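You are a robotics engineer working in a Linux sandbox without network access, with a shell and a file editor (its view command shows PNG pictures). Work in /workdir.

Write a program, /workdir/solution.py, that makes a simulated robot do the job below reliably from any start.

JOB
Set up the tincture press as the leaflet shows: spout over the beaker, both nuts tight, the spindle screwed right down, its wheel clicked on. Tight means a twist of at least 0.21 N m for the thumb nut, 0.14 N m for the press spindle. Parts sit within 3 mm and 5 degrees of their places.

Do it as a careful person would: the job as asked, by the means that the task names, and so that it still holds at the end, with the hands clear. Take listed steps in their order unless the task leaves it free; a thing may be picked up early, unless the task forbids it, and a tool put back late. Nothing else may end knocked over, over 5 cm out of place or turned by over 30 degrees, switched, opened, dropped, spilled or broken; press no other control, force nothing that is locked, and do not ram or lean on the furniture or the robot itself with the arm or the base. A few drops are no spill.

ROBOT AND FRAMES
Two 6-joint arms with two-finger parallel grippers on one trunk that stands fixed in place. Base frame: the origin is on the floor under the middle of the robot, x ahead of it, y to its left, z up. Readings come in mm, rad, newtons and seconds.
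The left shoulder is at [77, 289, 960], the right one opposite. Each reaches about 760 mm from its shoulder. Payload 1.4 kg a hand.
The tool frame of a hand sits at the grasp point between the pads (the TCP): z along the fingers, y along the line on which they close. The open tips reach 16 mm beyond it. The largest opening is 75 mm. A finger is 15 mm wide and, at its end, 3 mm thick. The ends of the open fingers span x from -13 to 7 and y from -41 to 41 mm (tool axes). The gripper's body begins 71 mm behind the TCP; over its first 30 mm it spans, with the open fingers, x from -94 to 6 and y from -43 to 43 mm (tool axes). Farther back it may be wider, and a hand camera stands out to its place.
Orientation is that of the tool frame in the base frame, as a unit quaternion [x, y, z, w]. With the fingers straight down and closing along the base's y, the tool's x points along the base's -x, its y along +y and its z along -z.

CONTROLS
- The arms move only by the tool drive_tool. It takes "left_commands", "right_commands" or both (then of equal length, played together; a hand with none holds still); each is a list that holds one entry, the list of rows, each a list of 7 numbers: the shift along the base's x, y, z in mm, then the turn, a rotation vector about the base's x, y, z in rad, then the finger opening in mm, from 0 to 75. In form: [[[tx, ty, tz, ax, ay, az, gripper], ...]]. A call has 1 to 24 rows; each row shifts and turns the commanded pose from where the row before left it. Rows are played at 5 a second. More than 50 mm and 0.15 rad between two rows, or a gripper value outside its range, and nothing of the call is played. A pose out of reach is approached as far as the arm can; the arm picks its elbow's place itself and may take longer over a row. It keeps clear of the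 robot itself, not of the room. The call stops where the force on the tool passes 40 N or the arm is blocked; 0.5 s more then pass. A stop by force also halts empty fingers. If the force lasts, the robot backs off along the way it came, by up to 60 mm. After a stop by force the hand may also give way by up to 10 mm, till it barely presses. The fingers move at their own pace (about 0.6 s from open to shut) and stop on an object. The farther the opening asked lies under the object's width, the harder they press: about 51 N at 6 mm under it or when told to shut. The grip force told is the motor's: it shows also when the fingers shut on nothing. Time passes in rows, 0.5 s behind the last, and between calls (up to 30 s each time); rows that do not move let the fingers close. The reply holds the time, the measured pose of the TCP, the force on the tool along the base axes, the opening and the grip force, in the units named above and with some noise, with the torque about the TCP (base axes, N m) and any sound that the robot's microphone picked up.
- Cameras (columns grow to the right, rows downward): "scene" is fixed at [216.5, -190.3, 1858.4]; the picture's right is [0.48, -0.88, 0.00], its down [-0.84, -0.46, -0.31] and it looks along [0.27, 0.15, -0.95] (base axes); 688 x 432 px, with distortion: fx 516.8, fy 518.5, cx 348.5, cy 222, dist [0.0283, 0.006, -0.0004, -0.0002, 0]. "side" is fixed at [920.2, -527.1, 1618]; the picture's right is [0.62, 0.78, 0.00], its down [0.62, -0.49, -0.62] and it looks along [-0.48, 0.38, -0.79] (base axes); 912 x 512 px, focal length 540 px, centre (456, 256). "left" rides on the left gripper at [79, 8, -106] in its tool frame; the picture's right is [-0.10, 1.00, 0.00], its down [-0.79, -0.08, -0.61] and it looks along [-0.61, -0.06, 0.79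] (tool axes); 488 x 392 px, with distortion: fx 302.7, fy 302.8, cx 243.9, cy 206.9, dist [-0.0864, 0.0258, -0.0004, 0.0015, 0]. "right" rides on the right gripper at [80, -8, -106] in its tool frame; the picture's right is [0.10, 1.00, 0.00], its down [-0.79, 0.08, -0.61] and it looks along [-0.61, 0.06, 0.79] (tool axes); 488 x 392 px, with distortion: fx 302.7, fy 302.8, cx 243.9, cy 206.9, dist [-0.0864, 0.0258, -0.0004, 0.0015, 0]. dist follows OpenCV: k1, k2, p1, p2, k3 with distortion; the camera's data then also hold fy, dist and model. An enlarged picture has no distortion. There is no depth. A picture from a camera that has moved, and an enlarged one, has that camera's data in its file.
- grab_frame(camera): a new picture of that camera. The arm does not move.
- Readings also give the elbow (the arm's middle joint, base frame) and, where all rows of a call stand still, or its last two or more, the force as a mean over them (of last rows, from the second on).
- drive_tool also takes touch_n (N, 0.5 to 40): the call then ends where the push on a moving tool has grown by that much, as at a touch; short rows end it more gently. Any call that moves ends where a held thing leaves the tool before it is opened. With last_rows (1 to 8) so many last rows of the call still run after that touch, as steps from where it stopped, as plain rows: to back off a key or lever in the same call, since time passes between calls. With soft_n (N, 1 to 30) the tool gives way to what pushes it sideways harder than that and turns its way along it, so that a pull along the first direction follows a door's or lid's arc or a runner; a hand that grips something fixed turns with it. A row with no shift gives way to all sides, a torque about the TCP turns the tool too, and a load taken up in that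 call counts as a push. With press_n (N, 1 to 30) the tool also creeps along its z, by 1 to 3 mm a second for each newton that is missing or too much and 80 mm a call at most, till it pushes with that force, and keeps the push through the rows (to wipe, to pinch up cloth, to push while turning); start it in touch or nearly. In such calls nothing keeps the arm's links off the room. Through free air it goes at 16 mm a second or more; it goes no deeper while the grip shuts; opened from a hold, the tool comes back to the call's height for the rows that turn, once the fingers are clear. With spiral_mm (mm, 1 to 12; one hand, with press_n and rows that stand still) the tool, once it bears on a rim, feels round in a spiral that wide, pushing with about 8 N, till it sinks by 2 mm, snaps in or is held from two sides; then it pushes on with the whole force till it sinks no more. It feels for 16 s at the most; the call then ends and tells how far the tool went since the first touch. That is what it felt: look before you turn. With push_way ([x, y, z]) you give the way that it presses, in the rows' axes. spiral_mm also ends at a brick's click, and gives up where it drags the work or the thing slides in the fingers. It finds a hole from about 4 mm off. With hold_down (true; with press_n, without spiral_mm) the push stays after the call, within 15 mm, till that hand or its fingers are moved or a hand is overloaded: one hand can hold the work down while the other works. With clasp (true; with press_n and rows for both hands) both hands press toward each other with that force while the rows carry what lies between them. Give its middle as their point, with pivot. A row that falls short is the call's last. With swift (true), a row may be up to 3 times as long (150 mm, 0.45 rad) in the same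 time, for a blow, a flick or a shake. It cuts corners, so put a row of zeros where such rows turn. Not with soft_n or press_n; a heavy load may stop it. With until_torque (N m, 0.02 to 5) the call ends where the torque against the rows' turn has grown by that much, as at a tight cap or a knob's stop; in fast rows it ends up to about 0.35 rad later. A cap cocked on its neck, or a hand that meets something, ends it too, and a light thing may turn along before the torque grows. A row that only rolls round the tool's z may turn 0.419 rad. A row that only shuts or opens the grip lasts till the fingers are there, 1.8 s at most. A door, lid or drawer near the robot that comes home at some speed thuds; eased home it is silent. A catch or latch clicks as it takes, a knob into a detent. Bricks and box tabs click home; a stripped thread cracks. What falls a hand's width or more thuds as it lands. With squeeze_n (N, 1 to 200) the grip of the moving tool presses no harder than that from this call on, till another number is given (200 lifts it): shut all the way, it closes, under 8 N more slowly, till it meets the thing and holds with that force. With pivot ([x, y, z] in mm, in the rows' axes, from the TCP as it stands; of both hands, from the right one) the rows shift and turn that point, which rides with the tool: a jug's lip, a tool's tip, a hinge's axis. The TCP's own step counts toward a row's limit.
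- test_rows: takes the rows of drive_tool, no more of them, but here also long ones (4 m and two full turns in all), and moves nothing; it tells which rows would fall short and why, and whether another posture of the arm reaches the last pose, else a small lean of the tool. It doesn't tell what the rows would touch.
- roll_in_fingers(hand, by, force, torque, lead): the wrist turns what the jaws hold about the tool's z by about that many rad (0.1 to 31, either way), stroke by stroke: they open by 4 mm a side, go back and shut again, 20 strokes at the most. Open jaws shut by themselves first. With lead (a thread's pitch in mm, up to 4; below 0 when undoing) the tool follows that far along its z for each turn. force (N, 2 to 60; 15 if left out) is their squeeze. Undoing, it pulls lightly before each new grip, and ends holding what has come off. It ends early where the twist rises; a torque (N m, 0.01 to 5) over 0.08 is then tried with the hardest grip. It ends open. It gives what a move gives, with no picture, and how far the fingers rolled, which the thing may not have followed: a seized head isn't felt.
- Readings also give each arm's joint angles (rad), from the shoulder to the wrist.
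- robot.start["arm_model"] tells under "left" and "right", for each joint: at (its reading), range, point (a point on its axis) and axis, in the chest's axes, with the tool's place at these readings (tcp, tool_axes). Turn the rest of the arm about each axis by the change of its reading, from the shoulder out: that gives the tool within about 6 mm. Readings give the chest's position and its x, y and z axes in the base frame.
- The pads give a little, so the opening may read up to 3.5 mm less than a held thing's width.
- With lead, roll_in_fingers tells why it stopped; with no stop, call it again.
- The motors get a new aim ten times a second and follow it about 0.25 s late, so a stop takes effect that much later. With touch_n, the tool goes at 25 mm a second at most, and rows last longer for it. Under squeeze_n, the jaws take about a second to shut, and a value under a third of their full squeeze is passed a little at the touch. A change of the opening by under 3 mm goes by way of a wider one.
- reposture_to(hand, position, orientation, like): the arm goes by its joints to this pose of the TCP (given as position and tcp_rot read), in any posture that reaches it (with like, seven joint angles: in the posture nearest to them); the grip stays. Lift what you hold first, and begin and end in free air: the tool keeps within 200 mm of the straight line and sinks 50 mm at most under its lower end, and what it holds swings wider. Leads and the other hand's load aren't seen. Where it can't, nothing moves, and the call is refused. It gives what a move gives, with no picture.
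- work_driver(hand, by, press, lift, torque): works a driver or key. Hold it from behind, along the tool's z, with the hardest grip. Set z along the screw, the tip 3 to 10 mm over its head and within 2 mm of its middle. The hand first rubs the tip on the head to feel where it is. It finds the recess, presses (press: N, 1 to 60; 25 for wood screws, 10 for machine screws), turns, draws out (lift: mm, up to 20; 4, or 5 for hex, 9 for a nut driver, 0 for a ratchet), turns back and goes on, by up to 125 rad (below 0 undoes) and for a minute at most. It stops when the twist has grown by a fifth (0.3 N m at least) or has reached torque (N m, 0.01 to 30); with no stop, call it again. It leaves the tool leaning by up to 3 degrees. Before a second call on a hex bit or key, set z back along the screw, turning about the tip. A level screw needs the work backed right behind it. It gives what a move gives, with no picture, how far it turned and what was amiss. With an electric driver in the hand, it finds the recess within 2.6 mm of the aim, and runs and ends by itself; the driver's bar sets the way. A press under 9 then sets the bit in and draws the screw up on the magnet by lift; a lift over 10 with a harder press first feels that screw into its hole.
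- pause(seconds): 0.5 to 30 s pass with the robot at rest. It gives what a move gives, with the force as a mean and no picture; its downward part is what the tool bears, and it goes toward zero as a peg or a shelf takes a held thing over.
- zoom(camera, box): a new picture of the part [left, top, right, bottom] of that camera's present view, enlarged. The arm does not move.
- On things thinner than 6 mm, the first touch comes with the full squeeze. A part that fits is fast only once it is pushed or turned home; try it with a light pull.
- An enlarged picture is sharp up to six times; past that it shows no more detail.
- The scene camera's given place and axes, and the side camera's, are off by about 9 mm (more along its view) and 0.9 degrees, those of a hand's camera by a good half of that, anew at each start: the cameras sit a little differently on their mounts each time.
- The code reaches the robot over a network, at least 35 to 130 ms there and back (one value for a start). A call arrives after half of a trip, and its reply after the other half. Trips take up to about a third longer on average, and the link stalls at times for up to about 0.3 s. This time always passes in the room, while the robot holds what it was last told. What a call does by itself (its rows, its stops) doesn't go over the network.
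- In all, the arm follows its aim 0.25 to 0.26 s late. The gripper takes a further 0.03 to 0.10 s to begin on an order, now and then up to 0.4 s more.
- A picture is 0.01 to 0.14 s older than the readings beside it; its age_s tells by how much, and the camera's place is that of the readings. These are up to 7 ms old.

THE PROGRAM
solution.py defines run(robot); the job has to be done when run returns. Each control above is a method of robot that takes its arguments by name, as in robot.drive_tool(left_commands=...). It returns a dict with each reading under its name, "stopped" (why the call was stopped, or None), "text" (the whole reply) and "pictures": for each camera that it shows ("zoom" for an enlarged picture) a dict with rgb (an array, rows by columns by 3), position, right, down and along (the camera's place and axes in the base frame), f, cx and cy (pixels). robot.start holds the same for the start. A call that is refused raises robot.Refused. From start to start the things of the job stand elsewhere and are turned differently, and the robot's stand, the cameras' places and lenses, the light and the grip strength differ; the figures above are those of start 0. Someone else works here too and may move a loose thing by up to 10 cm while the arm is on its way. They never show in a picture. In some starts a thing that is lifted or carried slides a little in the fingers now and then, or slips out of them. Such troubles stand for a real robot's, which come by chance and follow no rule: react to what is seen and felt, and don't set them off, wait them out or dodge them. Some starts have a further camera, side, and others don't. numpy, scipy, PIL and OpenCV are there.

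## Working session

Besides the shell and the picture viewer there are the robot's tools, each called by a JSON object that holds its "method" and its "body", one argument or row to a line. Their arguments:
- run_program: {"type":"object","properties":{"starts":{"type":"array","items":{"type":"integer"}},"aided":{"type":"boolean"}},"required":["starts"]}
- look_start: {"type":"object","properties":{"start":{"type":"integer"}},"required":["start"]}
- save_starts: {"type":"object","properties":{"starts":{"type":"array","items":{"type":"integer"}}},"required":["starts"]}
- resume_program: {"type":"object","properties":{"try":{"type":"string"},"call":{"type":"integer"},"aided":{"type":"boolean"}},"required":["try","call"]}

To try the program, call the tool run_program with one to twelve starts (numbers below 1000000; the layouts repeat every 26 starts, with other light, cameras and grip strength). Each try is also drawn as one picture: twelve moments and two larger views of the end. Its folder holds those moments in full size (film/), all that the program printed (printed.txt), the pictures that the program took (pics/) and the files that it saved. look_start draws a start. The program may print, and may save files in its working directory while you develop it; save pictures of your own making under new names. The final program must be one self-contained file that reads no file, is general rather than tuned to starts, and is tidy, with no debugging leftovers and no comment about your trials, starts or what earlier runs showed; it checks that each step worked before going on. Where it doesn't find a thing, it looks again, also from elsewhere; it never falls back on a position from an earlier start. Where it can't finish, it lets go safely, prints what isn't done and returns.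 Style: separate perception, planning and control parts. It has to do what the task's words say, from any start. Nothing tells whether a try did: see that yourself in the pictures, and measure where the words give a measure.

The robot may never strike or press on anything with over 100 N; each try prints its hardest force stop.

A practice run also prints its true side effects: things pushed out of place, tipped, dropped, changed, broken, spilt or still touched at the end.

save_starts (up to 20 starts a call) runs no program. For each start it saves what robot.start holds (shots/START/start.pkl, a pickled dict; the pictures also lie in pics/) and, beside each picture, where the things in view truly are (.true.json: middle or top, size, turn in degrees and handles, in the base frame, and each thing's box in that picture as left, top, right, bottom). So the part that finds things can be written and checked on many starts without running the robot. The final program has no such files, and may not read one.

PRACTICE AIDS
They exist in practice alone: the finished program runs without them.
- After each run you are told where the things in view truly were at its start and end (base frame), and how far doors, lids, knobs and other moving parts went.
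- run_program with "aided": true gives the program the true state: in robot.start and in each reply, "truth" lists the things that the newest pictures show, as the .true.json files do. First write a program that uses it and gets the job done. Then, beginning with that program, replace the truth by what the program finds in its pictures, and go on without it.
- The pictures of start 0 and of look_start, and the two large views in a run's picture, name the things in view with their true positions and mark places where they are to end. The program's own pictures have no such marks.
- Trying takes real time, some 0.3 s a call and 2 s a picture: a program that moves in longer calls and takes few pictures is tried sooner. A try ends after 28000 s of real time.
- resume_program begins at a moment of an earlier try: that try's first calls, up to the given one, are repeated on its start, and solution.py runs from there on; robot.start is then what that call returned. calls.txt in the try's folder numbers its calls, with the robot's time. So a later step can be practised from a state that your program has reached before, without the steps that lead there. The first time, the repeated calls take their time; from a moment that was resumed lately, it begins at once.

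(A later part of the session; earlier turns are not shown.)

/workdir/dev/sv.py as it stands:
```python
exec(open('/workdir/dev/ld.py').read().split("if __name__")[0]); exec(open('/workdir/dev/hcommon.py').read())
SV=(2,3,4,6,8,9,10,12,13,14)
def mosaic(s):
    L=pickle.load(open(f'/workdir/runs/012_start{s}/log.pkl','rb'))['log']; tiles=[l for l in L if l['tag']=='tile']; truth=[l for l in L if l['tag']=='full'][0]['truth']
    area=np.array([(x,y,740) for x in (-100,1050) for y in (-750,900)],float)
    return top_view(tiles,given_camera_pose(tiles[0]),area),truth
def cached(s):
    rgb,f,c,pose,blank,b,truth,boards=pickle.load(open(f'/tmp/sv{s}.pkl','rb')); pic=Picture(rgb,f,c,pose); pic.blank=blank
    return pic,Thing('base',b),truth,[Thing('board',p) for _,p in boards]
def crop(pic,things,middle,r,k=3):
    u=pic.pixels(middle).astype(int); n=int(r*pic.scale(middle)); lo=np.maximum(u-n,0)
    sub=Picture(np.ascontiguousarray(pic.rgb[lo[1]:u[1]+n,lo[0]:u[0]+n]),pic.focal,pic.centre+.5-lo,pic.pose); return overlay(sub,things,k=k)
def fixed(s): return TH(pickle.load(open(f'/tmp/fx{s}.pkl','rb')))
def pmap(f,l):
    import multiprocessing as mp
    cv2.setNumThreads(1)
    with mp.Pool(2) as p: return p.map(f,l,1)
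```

```bash
cd /workdir; export OMP_NUM_THREADS=1; python3 dev/build.py dev/hcommon.py dev/h8.py; python3 dev/lint.py; cat dev/hcommon.py dev/h8.py; cat src/90_job.py
```

```text
3037 lines
unused MM
long 1542 return cheapest_first((pick.cost + grip_cost(model
import json,glob,traceback
KIND={'press base':'base','porcelain beaker':'beaker','little strainer':'strainer','drip pan':'pan','punched basket':'basket','herb pouch':'pouch','wooden ram':'ram','spacer sleeve':'sleeve','cross bar':'bar','thumb nut':'nut','press spindle':'spindle','hand wheel':'wheel','tincture press leaflet':'leaflet','basket parts board':'board','screw parts board':'board'}
def from_truth(ts):
    out=[]
    for t in ts:
        k=KIND.get(t['name'])
        if not k: continue
        p=shift(*t['centre'][:2],740 if k in('board','base','leaflet') else t['foot_top_z'][0])@spin('z',np.radians(t['yaw']))
        if k=='pan': p=p@shift(y=12.3)
        if k=='bar': pass
        out.append(Thing(k,p))
    return out
def layout_truth(s):
    T={}
    for f in glob.glob(f'/workdir/shots/{s%26}/pics/*.true.json'):
        for t in json.load(open(f))['things']: T[(t['name'],tuple(t['centre']))]=t
    return list(T.values())
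def start_no(): return int(os.getcwd().split('start')[-1].split('_')[0].split('/')[0])
def restore(job,path):
    st=pickle.load(open(path,'rb')); job.things=[Thing(k,p) for k,p in st['things']]; job.press=[job.things[i] for i in st['press']]; job.base=job.press[0]
    job.sightings,job.stands=st['sightings'],st['stands']
    for s,a in job.arms.items(): e,m,a.slack,a.aim,a.opening=st["arms"][s]; a.model=ArmModel(s,e,m)
    job.load=st['load'] and Thing(*st['load']); job.grip=st['grip'] and Grip(*st['grip']); D.n=int(path.split('ck_')[-1][:-4])
    for k,v in st.get('extra',{}).items(): setattr(job,k,v)
def side_look(job,point,tag,things=()):
    cam='side' if 'side' in job.rig.robot.start['pictures'] else 'scene'; lens=job.rig.robot.start['pictures'][cam]; w=Picture(lens['rgb'],lens['f'],(lens['cx'],lens['cy']),given_camera_pose(lens))
    d=job.rig.zoom(cam,w.pixels(point),6); return D.pic(tag,Picture(d['rgb'],d['f'],(d['cx'],d['cy']),w.pose),things)
def true_of(job,kind,near):
    c=[t for t in D.truth if KIND.get(t['name'])==kind]
    if c: t=min(c,key=lambda t:norm(np.array(t['centre'])-near)); return t['centre'],t['foot_top_z'],'yaw',t['yaw'],'tilt',t['tilt']

def resumed(robot,run,n):
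    st=pickle.load(open(f'/workdir/runs/{run}/start.pkl','rb')); robot.start=dict(robot.start); robot.start['pictures']=st
    job=Job(robot); restore(job,f'/workdir/runs/{run}/ck_{n}.pkl'); return job
def keep_start(robot): pickle.dump(robot.start['pictures'],open('start.pkl','wb'))
def brief(r): return ' | '.join(l for l in r['text'].splitlines() if not l.startswith(('left_','right_','chest','t:','truth','left joints allow','right joints allow')))[:500]
def brief(r): return ' | '.join(l for l in r['text'].splitlines() if not l.startswith(('left_','right_','chest','t:','truth','left joints allow','right joints allow')))[:400]
def d_true(thing):
    c=[t for t in getattr(D,'truth',None) or [] if KIND.get(t['name'])==thing.kind]
    if not c: return ''
    t=min(c,key=lambda t:norm(np.array(t['centre'])-thing.middle)); return 'TRUE %s %s y%d t%d'%([int(v) for v in t['centre']],[int(v) for v in t['foot_top_z']],t['yaw'],t['tilt'])
def d_save(job,tag):
    st=dict(things=[(t.kind,t.pose) for t in job.things],press=[job.things.index(t) for t in job.press],placed=job.placed and job.things.index(job.placed),sightings=job.sightings,stands=job.stands,
      arms={s:(a.model.error,a.model.mount,a.slack,a.aim,a.opening) for s,a in job.arms.items()},cameras=job.cameras,aligned=job.aligned,done=len(job.done))
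    pickle.dump(st,open('ck_%d.pkl'%D.n,'wb')); D.p('CHECKPOINT',tag,D.n,'cpu %.0f'%time.process_time()); pickle.dump(D.tr,open('track.pkl','wb'))
def step_done(job,step):
    part=job.press[-1]; D.p('DONE',step.name,d_true(part),'want',part.middle); d_save(job,step.kind)
_call=D.call
def d_call(name,args,reply):
    _call(name,args,reply)
    if name!='zoom' and not reply.get('stopped'):
        b=' | '.join(l for l in brief(reply).split(' | ') if l and not l.startswith(('stops so far','hardest press')))
        if b: D.p('TEXT',b)
D.brief,D.true,D.save,D.step_done,D.call=brief,d_true,d_save,step_done,d_call
_persist=Job.persist
def persist(job,step,action):
    def act():
        try: return action()
        except Setback: d_save(job,'setback'); raise
    return _persist(job,step,act)
Job.persist=persist
_run=run
def run(robot):
    keep_start(robot)
    try: _run(robot)
    except Exception: D.p(traceback.format_exc()); print(traceback.format_exc()[-300:])
    print(D.n,round(D.t),round(time.time()-D.t0))
# ======================================================================================
# Control: the job
# ======================================================================================

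class Job(Skills):
    """Goes through the leaflet's steps; after a setback it puts things in order, looks round and tries again."""

    def __init__(self, robot):
        super().__init__(robot)
        self.done, self.failed_pulls, self.seat_in_doubt = [], [], False

    def work(self):
        self.survey()
        self.calibrate_arms()
        if self.missing():
            self.search()
        D.save(self, 'surveyed') #DBG
        with suppress(Setback):
            self.persist(None, self.bring_base_near)
        D.save(self, 'base') #DBG
        for step in STEPS:
            self.persist(step, partial(self.do, step))
            self.done.append(step)
            self.seat_in_doubt = False
            for arm in self.arms.values():
                arm.tried = None
            D.step_done(self, step) #DBG

    def persist(self, step, action):
        for attempts_left in range(7, -1, -1):
            try:
                return action()
            except Setback as setback:
                D.p('SETBACK', setback) #DBG
                if not attempts_left or (self.vain_searches > 2 and step and step.kind in self.missing()):
                    raise
                for arm in self.arms.values():
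                    arm.model.failed.append(arm.tried)
                    arm.tried = None
                with suppress(Setback):
                    self.recover(step)

    def recover(self, step):
        """Empties the hands and looks round; a part that was taken and is not found may have fallen into its seat."""
        self.free_hands()
        self.search()
        if step and step.kind in self.missing() and self.placed is None and self.seat_in_doubt:
            self.placed = Thing(step.kind, shift(z=step.entry * bool(step.torque)) @ self.seat(step))
            self.things.append(self.placed)
            self.seat_in_doubt = not any(part.kind == step.kind for part in self.loose)

    def free_hands(self):
        for arm in self.arms.values():
            for attempt in range(4):
                if arm.load:
                    with suppress(Setback):
                        self.put_aside(arm, 3 * attempt)
            if arm.load:
                self.let_go(arm, arm.held.pose)
            if arm.opening < 5:
                arm.set_fingers(arm.width + 16)
            if arm_clearance(arm.model, arm.q, self.obstacles(), arm.opening) < 15:
                arm.back_off()

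    def put_aside(self, arm, skipped):
        """Lifts the load clear of the press and sets it down, skipping so many places; one that holds fast is left."""
        foot = place(inverse(self.base.pose) @ arm.held.pose)
        if (abs(foot[:2]) < (88, 69)).all() and foot[2] < STEPS[-1].seat[2, 3] + 2 * HOVER:
            if self.holds_fast(arm):
                self.placed = self.let_go(arm, arm.held.pose)
                return
            mouth = max(step.seat[2, 3] + step.entry for step in STEPS if step.kind == arm.load.kind)
            if foot[2] < mouth:
                arm.move(shift(z=mouth + HOVER - place(inverse(self.base.pose) @ arm.held.pose)[2]) @ arm.tool, 8.0)
        self.check_load(arm, self.close_up(arm, arm.held), loose=True)
        part, things = arm.held, self.obstacles()
        for angle, (_, spot) in itertools.product(np.radians(RESTS[part.kind]), itertools.islice(
                handy_places(self.models, [arm.side], part, things), skipped, 40)):
            poses = spot @ resting_poses(part.kind, angle, yaws(12)) if angle else [spot]
            for pose in poses:
                if best_put(arm.model, part.kind, inverse(arm.load.pose), arm.grip.width, pose, 20, things)[0] < np.inf:
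                    return self.set_down(arm, pose)

    def bring_base_near(self):
        """Drags the base to where the arms can work on it at ease."""
        for _ in range(12):
            before = awkwardness(self.models, self.base.pose)
            if before < 1.0 + 0.5 * len(self.failed_pulls):
                return
            pull = plan_pull(self.models, self.base, self.obstacles(), self.loose, self.failed_pulls)
            if pull is None:
                return
            for part in pull.blockers:
                self.clear_away(part, partial(clear_of_plate, pull.poses, part.shape.spread + 45))
            if not pull.blockers:
                self.drag(pull)
                self.search(press_moved=True)
                if awkwardness(self.models, self.base.pose) > 0.85 * before:
                    self.failed_pulls.append(pull)

    def seat(self, step):
        return self.base.pose @ step.seat

    def part_for(self, step):
        if not any(part.kind == step.kind for part in self.loose):
            raise Setback(f'the {step.kind} is not in sight')
        return min((part for part in self.loose if part.kind == step.kind),
                   key=lambda part: norm(part.middle - place(self.seat(step))) + 500 * (not upright(part)))

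    def fetch(self, step):
        """Takes a part in a grip that can do the step, first setting it down elsewhere or making room if need be."""
        for _ in range(6):
            part = self.part_for(step)
            things = self.obstacles(part)
            finishers = finishing_grips(self.models, step, self.seat(step), things)
            direct = cheapest_pick(self.models, part, finishers, things)
            if direct:
                return self.take(direct[1], part, direct[2])
            way = plan_regrasp(self.models, part, finishers, things) or plan_righting(self.models, part, things)
            if way:
                self.transfer(part, way)
            else:
                self.make_room(part.middle if finishers else place(self.seat(step)), part)
        raise Setback(f'there is no way to take the {step.kind}')

    def make_room(self, point, part):
        """Moves away the loose part nearest to a point where the hand has no room."""
        near = [other for other in self.loose if other is not part and norm((other.middle - point)[:2]) < 150]
        if not near:
            self.forget(part)
            raise Setback(f'the {part.kind} is out of reach')
        self.clear_away(min(near, key=lambda other: norm(other.middle - point)),
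                        lambda spots: norm((spots - point)[:, :2], axis=1) > 170)

    def put_on(self, step):
        """Fetches a part and lets it go in its seat, or started on its thread."""
        arm = self.fetch(step)
        hold, self.seat_in_doubt = inverse(arm.load.pose), True
        cost, pose, stroke = put_at(arm.model, step, self.seat(step), hold, arm.grip.width, self.obstacles(), False)
        D.p('bring', cost, stroke) #DBG
        if cost == np.inf:
            raise Setback(f'the {step.kind} cannot be put on as it is held')
        self.come_down_to(arm, shift(z=step.entry + HOVER) @ pose @ hold)
        height = 0.0
        if step.torque:
            height = self.start_thread(arm, step, pose, stroke)
        elif step.kind == 'wheel':
            self.click_on(arm, step, pose)
        else:
            self.insert(arm, step, pose)
        self.placed = self.let_go(arm, shift(z=height) @ pose)
        arm.back_off()
        return arm, pose

    def return_to(self, step):
        """Brings an open hand over the placed part: (arm, grip, pose of the seated part, stroke's angle)."""
        things = self.obstacles(self.placed)
        finishers = finishing_grips(self.models, step, self.seat(step), things)
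        if not finishers:
            raise Setback(f'the {step.kind} cannot be reached on the press')
        _, side, grip = finishers[0]
        arm = self.use(side)
        arm.tried = grip
        _, pose, stroke = put_at(arm.model, step, self.seat(step), grip.tools[0], grip.width, things)
        height = place(self.placed.pose)[2] - place(pose)[2]
        tool = shift(z=max(height + 24, step.entry)) @ pose @ grip.tools[0]
        self.travel(arm, arm.model.joints(tool), grip.width + 16)
        return arm, grip, pose, stroke

    def do(self, step):
        fresh = self.placed is None
        if fresh:
            arm, pose = self.put_on(step)
        if step.torque or not fresh:
            arm, grip, pose, stroke = self.return_to(step)
        if step.torque:
            self.screw_down(arm, step, grip, pose, stroke)
            arm.back_off()
        if not sits(step, self.sight_placed(arm, pose)[0]):
            if not (fresh or step.torque or step.kind == 'wheel'):
                self.placed = None
            raise Setback(f'the {step.kind} does not sit right')
        self.placed.pose = pose
        self.press.append(self.placed)
        self.placed = None

    def finish(self):
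        """Leaves the hands empty and clear, and tells what is not done."""
        with suppress(Setback):
            self.free_hands()
        for arm in self.arms.values():
            with suppress(Setback):
                self.swing(arm)
        undone = [step.name for step in STEPS if step not in self.done]
        print('Not done: ' + ', '.join(undone) if undone else 'The press is set up.')


def run(robot):
    job = Job(robot)
    try:
        job.work()
    except Setback as setback:
        print(f'Giving up: {setback}.')
    finally:
        job.finish()
```

```bash
cd /workdir; export OMP_NUM_THREADS=1; time python3 dev/dry.py 2>&1 | tail -40 | cut -c1-200
```

```text
1: n=13 awk 0.0 |beak l12 c3|stra l0 c6|pan l0 c4|bask l0 c2|pouc l-30 c11|ram l0 c4|slee r-15 c5|slee r-30 c5|bar r-15 c7|nut r-15 c11 s180|nut r-30 c16 s112|spin r-30 c10 s135|whee r34 c6 5s
2: n=13 awk 23.2 pull left [-140.    0.] tilt62 blk ['ram'] -> 0.7 (6s) |beak l24 c4|stra r0 c7|pan l-29 c8|bask l-30 c4|pouc re r0 c5|ram r0 c5|slee r-15 c5|slee r-30 c5|bar r-15 c9|nut r-15 c12 s149
0: n=13 awk 76.2 pull left [-193.   52.] tilt62 blk ['basket', 'pouch'] -> 3.8 (11s) pull left [-39.  10.] tilt62 blk [] -> 0.3 (14s) |beak l0 c2|stra l12 c7|pan l0 c7|bask l0 c2|pouc l0 c4|ram l0 c4|
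3: n=13 awk 6.1 pull left [-20.  35.] tilt62 blk [] -> 0.7 (3s) |beak r-30 c4|stra l12 c7|pan re l0 c6|bask l0 c2|pouc l0 c5|ram l-30 c7|slee l12 c5|slee re r-15 c5|bar r-30 c10|nut l-15 c11 s180|nut 
4: n=13 awk 6.2 pull right [-28. -28.] tilt49 blk [] -> 1.8 (1s) NOPULL |beak l-30 c4|stra l12 c7|pan re l0 c6|bask l-30 c4|pouc re r-15 c6|ram l-30 c6|slee re r-15 c5|slee re l-30 c5|bar re r24 c8|nu
6: n=13 awk 0.9 |beak l-15 c3|stra l12 c7|pan re l0 c6|bask l0 c2|pouc l0 c5|ram l0 c4|slee l12 c5|slee l-30 c5|bar re l-15 c8|nut l-15 c11 s180|nut l-30 c13 s149|spin re l-30 c10 s149|whee re l-15 c5
5: n=13 awk 79.1 pull right [-104.  -60.] tilt62 blk ['strainer', 'bar'] -> 8.8 (7s) pull left [-42.  42.] tilt62 blk [] -> 2.5 (9s) NOPULL |beak r0 c2|stra l-30 c8|pan re l0 c8|bask re r-15 c3|pouc r
7: n=13 awk 61.2 pull left [-200.    0.] tilt62 blk ['strainer'] -> 2.7 (4s) pull right [-40.   0.] tilt62 blk [] -> 0.0 (9s) |beak l-30 c6|stra r0 c6|pan r-30 c10|bask l-30 c4|pouc l-30 c7|ram r0 c4|
8: n=13 awk 6.9 pull left [-58.  16.] tilt62 blk [] -> 0.2 (8s) |beak l0 c2|stra l0 c6|pan l-30 c9|bask l0 c2|pouc l0 c4|ram l12 c5|slee l-15 c5|slee r-30 c5|bar re l-30 c8|nut l-30 c13 s157|nut l-30 
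10: n=13 awk 0.0 |beak l12 c2|stra l0 c7|pan l0 c6|bask l0 c2|pouc l0 c4|ram l0 c4|slee re l0 c5|slee re l-15 c5|bar l-30 c10|nut l0 c9 s180|nut right19 l-15 c11 s180|spin re l0 c7 s180|whee l-30 c6 1
9: n=13 awk 14.9 pull right [-42. -42.] tilt62 blk ['beaker'] -> 1.7 (12s) pull left [-35.  20.] tilt49 blk ['sleeve'] -> 0.5 (25s) |beak r0 c2|stra r-30 c8|pan l0 c6|bask l-30 c5|pouc l24 c6|ram r0 c
11: n=13 awk 21.5 pull left [-87. -50.] tilt62 blk ['strainer'] -> 0.6 (5s) |beak l12 c3|stra r0 c6|pan re r0 c4|bask l45 c7|pouc l-30 c7|ram l-30 c6|slee r-15 c5|slee r-15 c5|bar re r12 c8|nut r-15 c
12: n=13 awk 0.9 |beak l24 c4|stra l0 c6|pan l0 c17|bask l0 c2|pouc l0 c4|ram l0 c4|slee l-30 c5|slee r-30 c5|bar re l-15 c7|nut re l-15 c14 s127|nut r-30 c17 s97|spin re l-15 c9 s157|whee r-30 c7 7s
14: n=13 awk 0.9 |beak l12 c3|stra l0 c7|pan re l0 c4|bask l0 c2|pouc l0 c5|ram l0 c5|slee r12 c5|slee r-30 c9|bar r-15 c9|nut r0 c9 s180|nut r-30 c15 s135|spin r-30 c10 s142|whee r-15 c5 8s
13: n=13 awk 32.7 pull right [-121.   70.] tilt62 blk ['basket', 'ram'] -> 0.0 (13s) |beak l12 c3|stra l0 c6|pan l0 c12|bask l0 c2|pouc l0 c4|ram l0 c4|slee r-15 c5|slee right0 r-30 c5|bar l-30 c9|nut
15: n=13 awk 3.1 NOPULL |beak l-15 c3|stra l-30 c8|pan l0 c6|bask l-15 c3|pouc l12 c5|ram l0 c5|slee r-30 c5|slee r-30 c5|bar re l12 c7|nut l-30 c15 s127|nut r0 c9 s180|spin r-30 c10 s149|whee r-15 c5
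real	2m12.780s
user	4m13.567s
sys	0m0.401s
```

```bash
cd /workdir; rm -rf /tmp/src_ctx12a; cp -r src /tmp/src_ctx12a
```

```text
(no output)
```

{"method": "run_program", "body": {
  "starts": [122,114,117,104,107,109]
}}

```text
start 122: the program ran to its end; ended at 1515 s after 829 calls; force stops 0; side effects: none; picture: runs/038_start122/film.png
truly, at the start (base frame, mm): press base middle [443.0, 97.0, 834.0], turned -7.0 degrees; porcelain beaker middle [210.0, 139.0, 761.0], turned -58.0 degrees; little strainer middle [209.0, 240.0, 751.0], turned 178.0 degrees; drip pan middle [345.0, 455.0, 759.0], turned -116.0 degrees; punched basket middle [321.0, -34.0, 768.0], turned -166.0 degrees; herb pouch middle [182.0, 339.0, 762.0], turned -143.0 degrees; wooden ram middle [228.0, 451.0, 765.0], turned -4.0 degrees; spacer sleeve middle [616.0, -276.0, 769.0], turned -155.0 degrees; spacer sleeve middle [293.0, -234.0, 777.0], turned -155.0 degrees; cross bar middle [436.0, -219.0, 758.0], turned 85.0 degrees; thumb nut middle [247.0, -44.0, 748.0], turned 169.0 degrees; thumb nut middle [196.0, -222.0, 752.0], turned -136.0 degrees; press spindle middle [490.0, -252.0, 781.0], turned 27.0 degrees; hand wheel middle [262.0, -321.0, 760.0], turned -25.0 degrees; basket parts board middle [383.0, 374.0, 752.0], turned -90.0 degrees; screw parts board middle [365.0, -245.0, 756.0], turned -90.0 degrees
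truly, at the end (base frame, mm): press base middle [392.0, 101.0, 834.0], turned -7.0 degrees; porcelain beaker middle [387.0, 63.0, 775.0], turned -95.0 degrees; little strainer middle [386.0, 63.0, 793.0], turned 36.0 degrees; drip pan middle [393.0, 120.0, 822.0], turned -7.0 degrees; punched basket middle [395.0, 132.0, 848.0], turned -143.0 degrees; herb pouch middle [396.0, 131.0, 842.0], turned -73.0 degrees; wooden ram middle [395.0, 132.0, 881.0], turned -38.0 degrees; spacer sleeve middle [330.0, 140.0, 873.0], turned -106.0 degrees; spacer sleeve middle [462.0, 123.0, 873.0], turned -117.0 degrees; cross bar middle [397.0, 132.0, 912.0], turned 173.0 degrees; thumb nut middle [461.0, 123.0, 926.0], turned -84.0 degrees; thumb nut middle [330.0, 140.0, 926.0], turned -77.0 degrees; press spindle middle [397.0, 132.0, 932.0], turned 96.0 degrees; hand wheel middle [397.0, 132.0, 967.0], turned -136.0 degrees
The press is set up.
829 1515 2886

start 114: the program ran to its end; ended at 1517 s after 826 calls; force stops 0; side effects: none; picture: runs/038_start114/film.png
truly, at the start (base frame, mm): press base middle [370.0, 406.0, 834.0], turned -146.0 degrees; porcelain beaker middle [220.0, 484.0, 769.0], turned 16.0 degrees; little strainer middle [294.0, 545.0, 755.0], turned 53.0 degrees; drip pan middle [152.0, 732.0, 759.0], turned 131.0 degrees; punched basket middle [2.0, 496.0, 774.0], turned -63.0 degrees; herb pouch middle [228.0, 626.0, 770.0], turned 15.0 degrees; wooden ram middle [34.0, 600.0, 765.0], turned 145.0 degrees; spacer sleeve middle [672.0, 259.0, 777.0], turned 39.0 degrees; spacer sleeve middle [718.0, 241.0, 777.0], turned -85.0 degrees; cross bar middle [574.0, 145.0, 758.0], turned -83.0 degrees; thumb nut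 middle [418.0, 126.0, 756.0], turned -100.0 degrees; thumb nut middle [438.0, 53.0, 754.0], turned -55.0 degrees; press spindle middle [746.0, 161.0, 773.0], turned -155.0 degrees; hand wheel middle [529.0, 7.0, 760.0], turned -113.0 degrees; basket parts board middle [153.0, 593.0, 752.0], turned -42.0 degrees; tincture press leaflet middle [573.0, 582.0, 873.0], turned -46.0 degrees
truly, at the end (base frame, mm): press base middle [370.0, 406.0, 834.0], turned -146.0 degrees; porcelain beaker middle [348.0, 437.0, 775.0], turned 80.0 degrees; little strainer middle [347.0, 438.0, 793.0], turned -46.0 degrees; drip pan middle [380.0, 390.0, 822.0], turned -145.0 degrees; punched basket middle [386.0, 380.0, 848.0], turned 149.0 degrees; herb pouch middle [387.0, 380.0, 842.0], turned -16.0 degrees; wooden ram middle [387.0, 380.0, 881.0], turned 75.0 degrees; spacer sleeve middle [332.0, 343.0, 873.0], turned 72.0 degrees; spacer sleeve middle [442.0, 418.0, 873.0], turned -38.0 degrees; cross bar middle [388.0, 380.0, 912.0], turned 34.0 degrees; thumb nut middle [333.0, 343.0, 926.0], turned 15.0 degrees; thumb nut middle [438.0, 53.0, 754.0], turned -55.0 degrees; press spindle middle [746.0, 161.0, 773.0], turned -155.0 degrees; hand wheel middle [529.0, 7.0, 760.0], turned -113.0 degrees; basket parts board middle [153.0, 593.0, 752.0], turned -42.0 degrees
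Giving up: the nut is not in sight.
Not done: second nut tight, spindle screwed down, wheel clicked on
826 1516 2874

start 117: the program ran to its end; ended at 1896 s after 969 calls; force stops 0; side effects: none; picture: runs/038_start117/film.png
truly, at the start (base frame, mm): press base middle [479.0, 35.0, 834.0], turned 176.0 degrees; porcelain beaker middle [530.0, 347.0, 769.0], turned 1.0 degrees; little strainer middle [301.0, 237.0, 755.0], turned -180.0 degrees; drip pan middle [629.0, 412.0, 752.0], turned -124.0 degrees; punched basket middle [427.0, 187.0, 768.0], turned 60.0 degrees; herb pouch middle [462.0, 492.0, 770.0], turned -179.0 degrees; wooden ram middle [322.0, 109.0, 757.0], turned 2.0 degrees; spacer sleeve middle [291.0, -249.0, 777.0], turned 131.0 degrees; spacer sleeve middle [569.0, -116.0, 749.0], turned -4.0 degrees; cross bar middle [428.0, -85.0, 750.0], turned -7.0 degrees; thumb nut middle [245.0, -49.0, 748.0], turned 142.0 degrees; thumb nut middle [335.0, -192.0, 756.0], turned 81.0 degrees; press spindle middle [515.0, -301.0, 781.0], turned 77.0 degrees; hand wheel middle [259.0, -353.0, 760.0], turned -30.0 degrees; screw parts board middle [414.0, -265.0, 756.0], turned -94.0 degrees; basket parts board middle [422.0, 375.0, 752.0], turned -90.0 degrees
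truly, at the end (base frame, mm): press base middle [365.0, 1.0, 834.0], turned -156.0 degrees; porcelain beaker middle [348.0, 36.0, 775.0], turned -45.0 degrees; little strainer middle [350.0, 37.0, 793.0], turned 178.0 degrees; drip pan middle [372.0, -16.0, 822.0], turned -157.0 degrees; punched basket middle [377.0, -28.0, 848.0], turned 100.0 degrees; herb pouch middle [376.0, -26.0, 842.0], turned -69.0 degrees; wooden ram middle [378.0, -28.0, 881.0], turned -123.0 degrees; spacer sleeve middle [438.0, 0.0, 873.0], turned 33.0 degrees; spacer sleeve middle [317.0, -55.0, 873.0], turned 107.0 degrees; cross bar middle [378.0, -27.0, 912.0], turned 24.0 degrees; thumb nut middle [317.0, -55.0, 926.0], turned -173.0 degrees; thumb nut middle [437.0, 0.0, 926.0], turned 134.0 degrees; press spindle middle [378.0, -27.0, 932.0], turned -163.0 degrees; hand wheel middle [378.0, -27.0, 967.0], turned 101.0 degrees
The press is set up.
969 1896 3570

start 104: the program ran to its end; ended at 1931 s after 994 calls; force stops 0; side effects: none; picture: runs/038_start104/film.png
truly, at the start (base frame, mm): press base middle [539.0, -7.0, 834.0], turned -81.0 degrees; porcelain beaker middle [294.0, 305.0, 769.0], turned 46.0 degrees; little strainer middle [571.0, 294.0, 759.0], turned -75.0 degrees; drip pan middle [574.0, 420.0, 759.0], turned 69.0 degrees; punched basket middle [393.0, 8.0, 768.0], turned -167.0 degrees; herb pouch middle [307.0, 40.0, 762.0], turned -19.0 degrees; wooden ram middle [460.0, 194.0, 765.0], turned 66.0 degrees; spacer sleeve middle [559.0, -183.0, 769.0], turned -33.0 degrees; spacer sleeve middle [318.0, -116.0, 769.0], turned 149.0 degrees; cross bar middle [517.0, -486.0, 750.0], turned 1.0 degrees; thumb nut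 middle [437.0, -190.0, 748.0], turned -14.0 degrees; thumb nut middle [275.0, -275.0, 748.0], turned 96.0 degrees; press spindle middle [513.0, -366.0, 781.0], turned 101.0 degrees; hand wheel middle [344.0, -336.0, 760.0], turned -17.0 degrees; basket parts board middle [444.0, 309.0, 752.0], turned -90.0 degrees; screw parts board middle [465.0, -345.0, 756.0], turned -90.0 degrees
truly, at the end (base frame, mm): press base middle [399.0, 99.0, 834.0], turned -3.0 degrees; porcelain beaker middle [398.0, 61.0, 775.0], turned -47.0 degrees; little strainer middle [398.0, 61.0, 793.0], turned 98.0 degrees; drip pan middle [400.0, 119.0, 822.0], turned -2.0 degrees; punched basket middle [400.0, 131.0, 848.0], turned -122.0 degrees; herb pouch middle [400.0, 130.0, 842.0], turned -20.0 degrees; wooden ram middle [399.0, 131.0, 881.0], turned -72.0 degrees; spacer sleeve middle [335.0, 134.0, 873.0], turned 6.0 degrees; spacer sleeve middle [467.0, 127.0, 873.0], turned -173.0 degrees; cross bar middle [400.0, 131.0, 912.0], turned 177.0 degrees; thumb nut middle [467.0, 127.0, 926.0], turned 86.0 degrees; thumb nut middle [335.0, 134.0, 926.0], turned 123.0 degrees; press spindle middle [400.0, 131.0, 932.0], turned -43.0 degrees; hand wheel middle [400.0, 131.0, 967.0], turned 48.0 degrees
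The press is set up.
994 1931 3427

start 107: the program ran to its end; ended at 1430 s after 767 calls; force stops 0; side effects: none; picture: runs/038_start107/film.png
truly, at the start (base frame, mm): press base middle [451.0, 4.0, 834.0], turned 86.0 degrees; porcelain beaker middle [315.0, 31.0, 761.0], turned 47.0 degrees; little strainer middle [254.0, 430.0, 755.0], turned 92.0 degrees; drip pan middle [532.0, 532.0, 758.0], turned -89.0 degrees; punched basket middle [496.0, 304.0, 776.0], turned 39.0 degrees; herb pouch middle [382.0, 505.0, 770.0], turned -178.0 degrees; wooden ram middle [604.0, 369.0, 762.0], turned -157.0 degrees; spacer sleeve middle [425.0, 186.0, 769.0], turned 28.0 degrees; spacer sleeve middle [729.0, -265.0, 769.0], turned 72.0 degrees; cross bar middle [396.0, -287.0, 758.0], turned -93.0 degrees; thumb nut middle [347.0, -126.0, 756.0], turned -75.0 degrees; thumb nut middle [243.0, -217.0, 756.0], turned 135.0 degrees; press spindle middle [526.0, -365.0, 781.0], turned 29.0 degrees; hand wheel middle [307.0, -351.0, 760.0], turned 86.0 degrees; basket parts board middle [426.0, 400.0, 752.0], turned -90.0 degrees; screw parts board middle [396.0, -250.0, 756.0], turned -92.0 degrees
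truly, at the end (base frame, mm): press base middle [425.0, 40.0, 834.0], turned 96.0 degrees; porcelain beaker middle [465.0, 44.0, 775.0], turned 12.0 degrees; little strainer middle [464.0, 43.0, 793.0], turned -168.0 degrees; drip pan middle [406.0, 38.0, 822.0], turned 95.0 degrees; punched basket middle [395.0, 37.0, 848.0], turned -61.0 degrees; herb pouch middle [393.0, 38.0, 842.0], turned -142.0 degrees; wooden ram middle [394.0, 37.0, 881.0], turned 151.0 degrees; spacer sleeve middle [388.0, 103.0, 873.0], turned -120.0 degrees; spacer sleeve middle [401.0, -28.0, 873.0], turned 104.0 degrees; cross bar middle [395.0, 38.0, 912.0], turned -85.0 degrees; thumb nut middle [388.0, 103.0, 926.0], turned 139.0 degrees; thumb nut middle [401.0, -29.0, 926.0], turned 161.0 degrees; press spindle middle [395.0, 38.0, 932.0], turned 178.0 degrees; hand wheel middle [395.0, 38.0, 967.0], turned 173.0 degrees
The press is set up.
767 1430 2678

start 109: the program ran to its end; ended at 1716 s after 972 calls; force stops 0; side effects: none; picture: runs/038_start109/film.png
truly, at the start (base frame, mm): press base middle [569.0, -74.0, 834.0], turned -147.0 degrees; porcelain beaker middle [369.0, 9.0, 761.0], turned 161.0 degrees; little strainer middle [381.0, -77.0, 751.0], turned -116.0 degrees; drip pan middle [704.0, 400.0, 751.0], turned 5.0 degrees; punched basket middle [417.0, 320.0, 776.0], turned -91.0 degrees; herb pouch middle [512.0, 317.0, 770.0], turned 2.0 degrees; wooden ram middle [548.0, 148.0, 765.0], turned 100.0 degrees; spacer sleeve middle [497.0, -555.0, 769.0], turned 135.0 degrees; spacer sleeve middle [721.0, -301.0, 777.0], turned 49.0 degrees; cross bar middle [519.0, -312.0, 758.0], turned 83.0 degrees; thumb nut middle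 [375.0, -328.0, 748.0], turned -69.0 degrees; thumb nut middle [453.0, -362.0, 756.0], turned -23.0 degrees; press spindle middle [605.0, -529.0, 773.0], turned -157.0 degrees; hand wheel middle [427.0, -513.0, 760.0], turned 123.0 degrees; basket parts board middle [547.0, 221.0, 752.0], turned -91.0 degrees; screw parts board middle [565.0, -395.0, 756.0], turned -90.0 degrees
truly, at the end (base frame, mm): press base middle [461.0, -136.0, 834.0], turned -155.0 degrees; porcelain beaker middle [445.0, -101.0, 775.0], turned -101.0 degrees; little strainer middle [445.0, -101.0, 793.0], turned -12.0 degrees; drip pan middle [468.0, -153.0, 822.0], turned -154.0 degrees; punched basket middle [473.0, -163.0, 848.0], turned -148.0 degrees; herb pouch middle [475.0, -162.0, 842.0], turned -26.0 degrees; wooden ram middle [474.0, -163.0, 881.0], turned 34.0 degrees; spacer sleeve middle [533.0, -137.0, 873.0], turned -173.0 degrees; spacer sleeve middle [414.0, -192.0, 873.0], turned 70.0 degrees; cross bar middle [475.0, -164.0, 912.0], turned -156.0 degrees; thumb nut middle [414.0, -192.0, 926.0], turned 19.0 degrees; thumb nut middle [525.0, -138.0, 930.0], turned 69.0 degrees; press spindle middle [605.0, -529.0, 773.0], turned -157.0 degrees; hand wheel middle [427.0, -513.0, 760.0], turned 123.0 degrees
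  r = _umath_linalg.det(a, signature=signature)
Not done: second nut tight, spindle screwed down, wheel clicked on
~~^^^^^^^^^^^^^^^^^^^^^^^^
    raise LinAlgError("SVD did not converge")
numpy.linalg.LinAlgError: SVD did not converge

972 1716 3118
```

```bash
cd /workdir; cat dev/lg.sh; ls runs/038_start109 | head -50; grep -n "Traceback" -A40 runs/038_start109/log.txt | cut -c1-220 | tail -50
```

```text
#!/bin/bash
# compact log: settle lines folded.  lg.sh RUN FROMCALL TOCALL [width]
f=/workdir/runs/$1/log.txt
awk -v a=${2:-0} -v b=${3:-999999} '{ if (substr($0,1,1)=="[") n=substr($1,2)+0; if (n<a||n>b) next; if ($0 ~ /settle/) { s = s " " $NF } else { if (s!="") print "      settle" s; s=""; print } } END { if (s!="") print "      settle" s }' $f | sed -E 's/ +/ /g; s/\[ /[/g; s/ r[0-9]+\]/]/; s/ \]/]/g' | cut -c1-${4:-200}
calls.txt
ck_130.pkl
ck_152.pkl
ck_184.pkl
ck_235.pkl
ck_248.pkl
ck_266.pkl
ck_283.pkl
ck_382.pkl
ck_399.pkl
ck_415.pkl
ck_513.pkl
ck_56.pkl
ck_578.pkl
ck_628.pkl
ck_678.pkl
ck_726.pkl
ck_764.pkl
ck_773.pkl
ck_821.pkl
ck_945.pkl
film
film.png
log.txt
pics
pics.pkl
printed.txt
solution.py
start.pkl
track.pkl
706:[972 t1716 r3118] Traceback (most recent call last):
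707-  File "solution.py", line 3035, in run
708-    try: _run(robot)
709-         ~~~~^^^^^^^
710-  File "solution.py", line 2942, in run
711-    job.work()
712-    ~~~~~~~~^^
713-  File "solution.py", line 2763, in work
714-    self.persist(step, partial(self.do, step))
715-    ~~~~~~~~~~~~^^^^^^^^^^^^^^^^^^^^^^^^^^^^^^
716-  File "solution.py", line 3030, in persist
717-    return _persist(job,step,act)
718-  File "solution.py", line 2773, in persist
719-    return action()
720-  File "solution.py", line 3028, in act
721-    try: return action()
722-                ~~~~~~^^
723-  File "solution.py", line 2914, in do
724-    arm, pose = self.put_on(step)
725-                ~~~~~~~~~~~^^^^^^
726-  File "solution.py", line 2887, in put_on
727-    height = self.start_thread(arm, step, pose, stroke)
728-  File "solution.py", line 2633, in start_thread
729-    for seat in self.tries_to_enter(arm, step, pose):
730-                ~~~~~~~~~~~~~~~~~~~^^^^^^^^^^^^^^^^^
731-  File "solution.py", line 2571, in tries_to_enter
732-    if self.enter(arm, step, seat, aside):
733-       ~~~~~~~~~~^^^^^^^^^^^^^^^^^^^^^^^^
734-  File "solution.py", line 2541, in enter
735-    arm.move(hover, 6.0)
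736-    ~~~~~~~~^^^^^^^^^^^^
737-  File "solution.py", line 1953, in move
738-    self.follow(self.line(goal), pace)
739-                ~~~~~~~~~^^^^^^
740-  File "solution.py", line 1946, in line
741-    change = as_vector(inverse(self.tool) @ goal)
742-  File "solution.py", line 70, in as_vector
743-    return np.concatenate([Rotation.from_matrix(pose[..., :3, :3]).as_rotvec(), pose[..., :3, 3]], -1)
744-                           ~~~~~~~~~~~~~~~~~~~~^^^^^^^^^^^^^^^^^^^
745-  File "scipy/spatial/transform/_rotation.pyx", line 1159, in scipy.spatial.transform._rotation.Rotation.from_matrix
```

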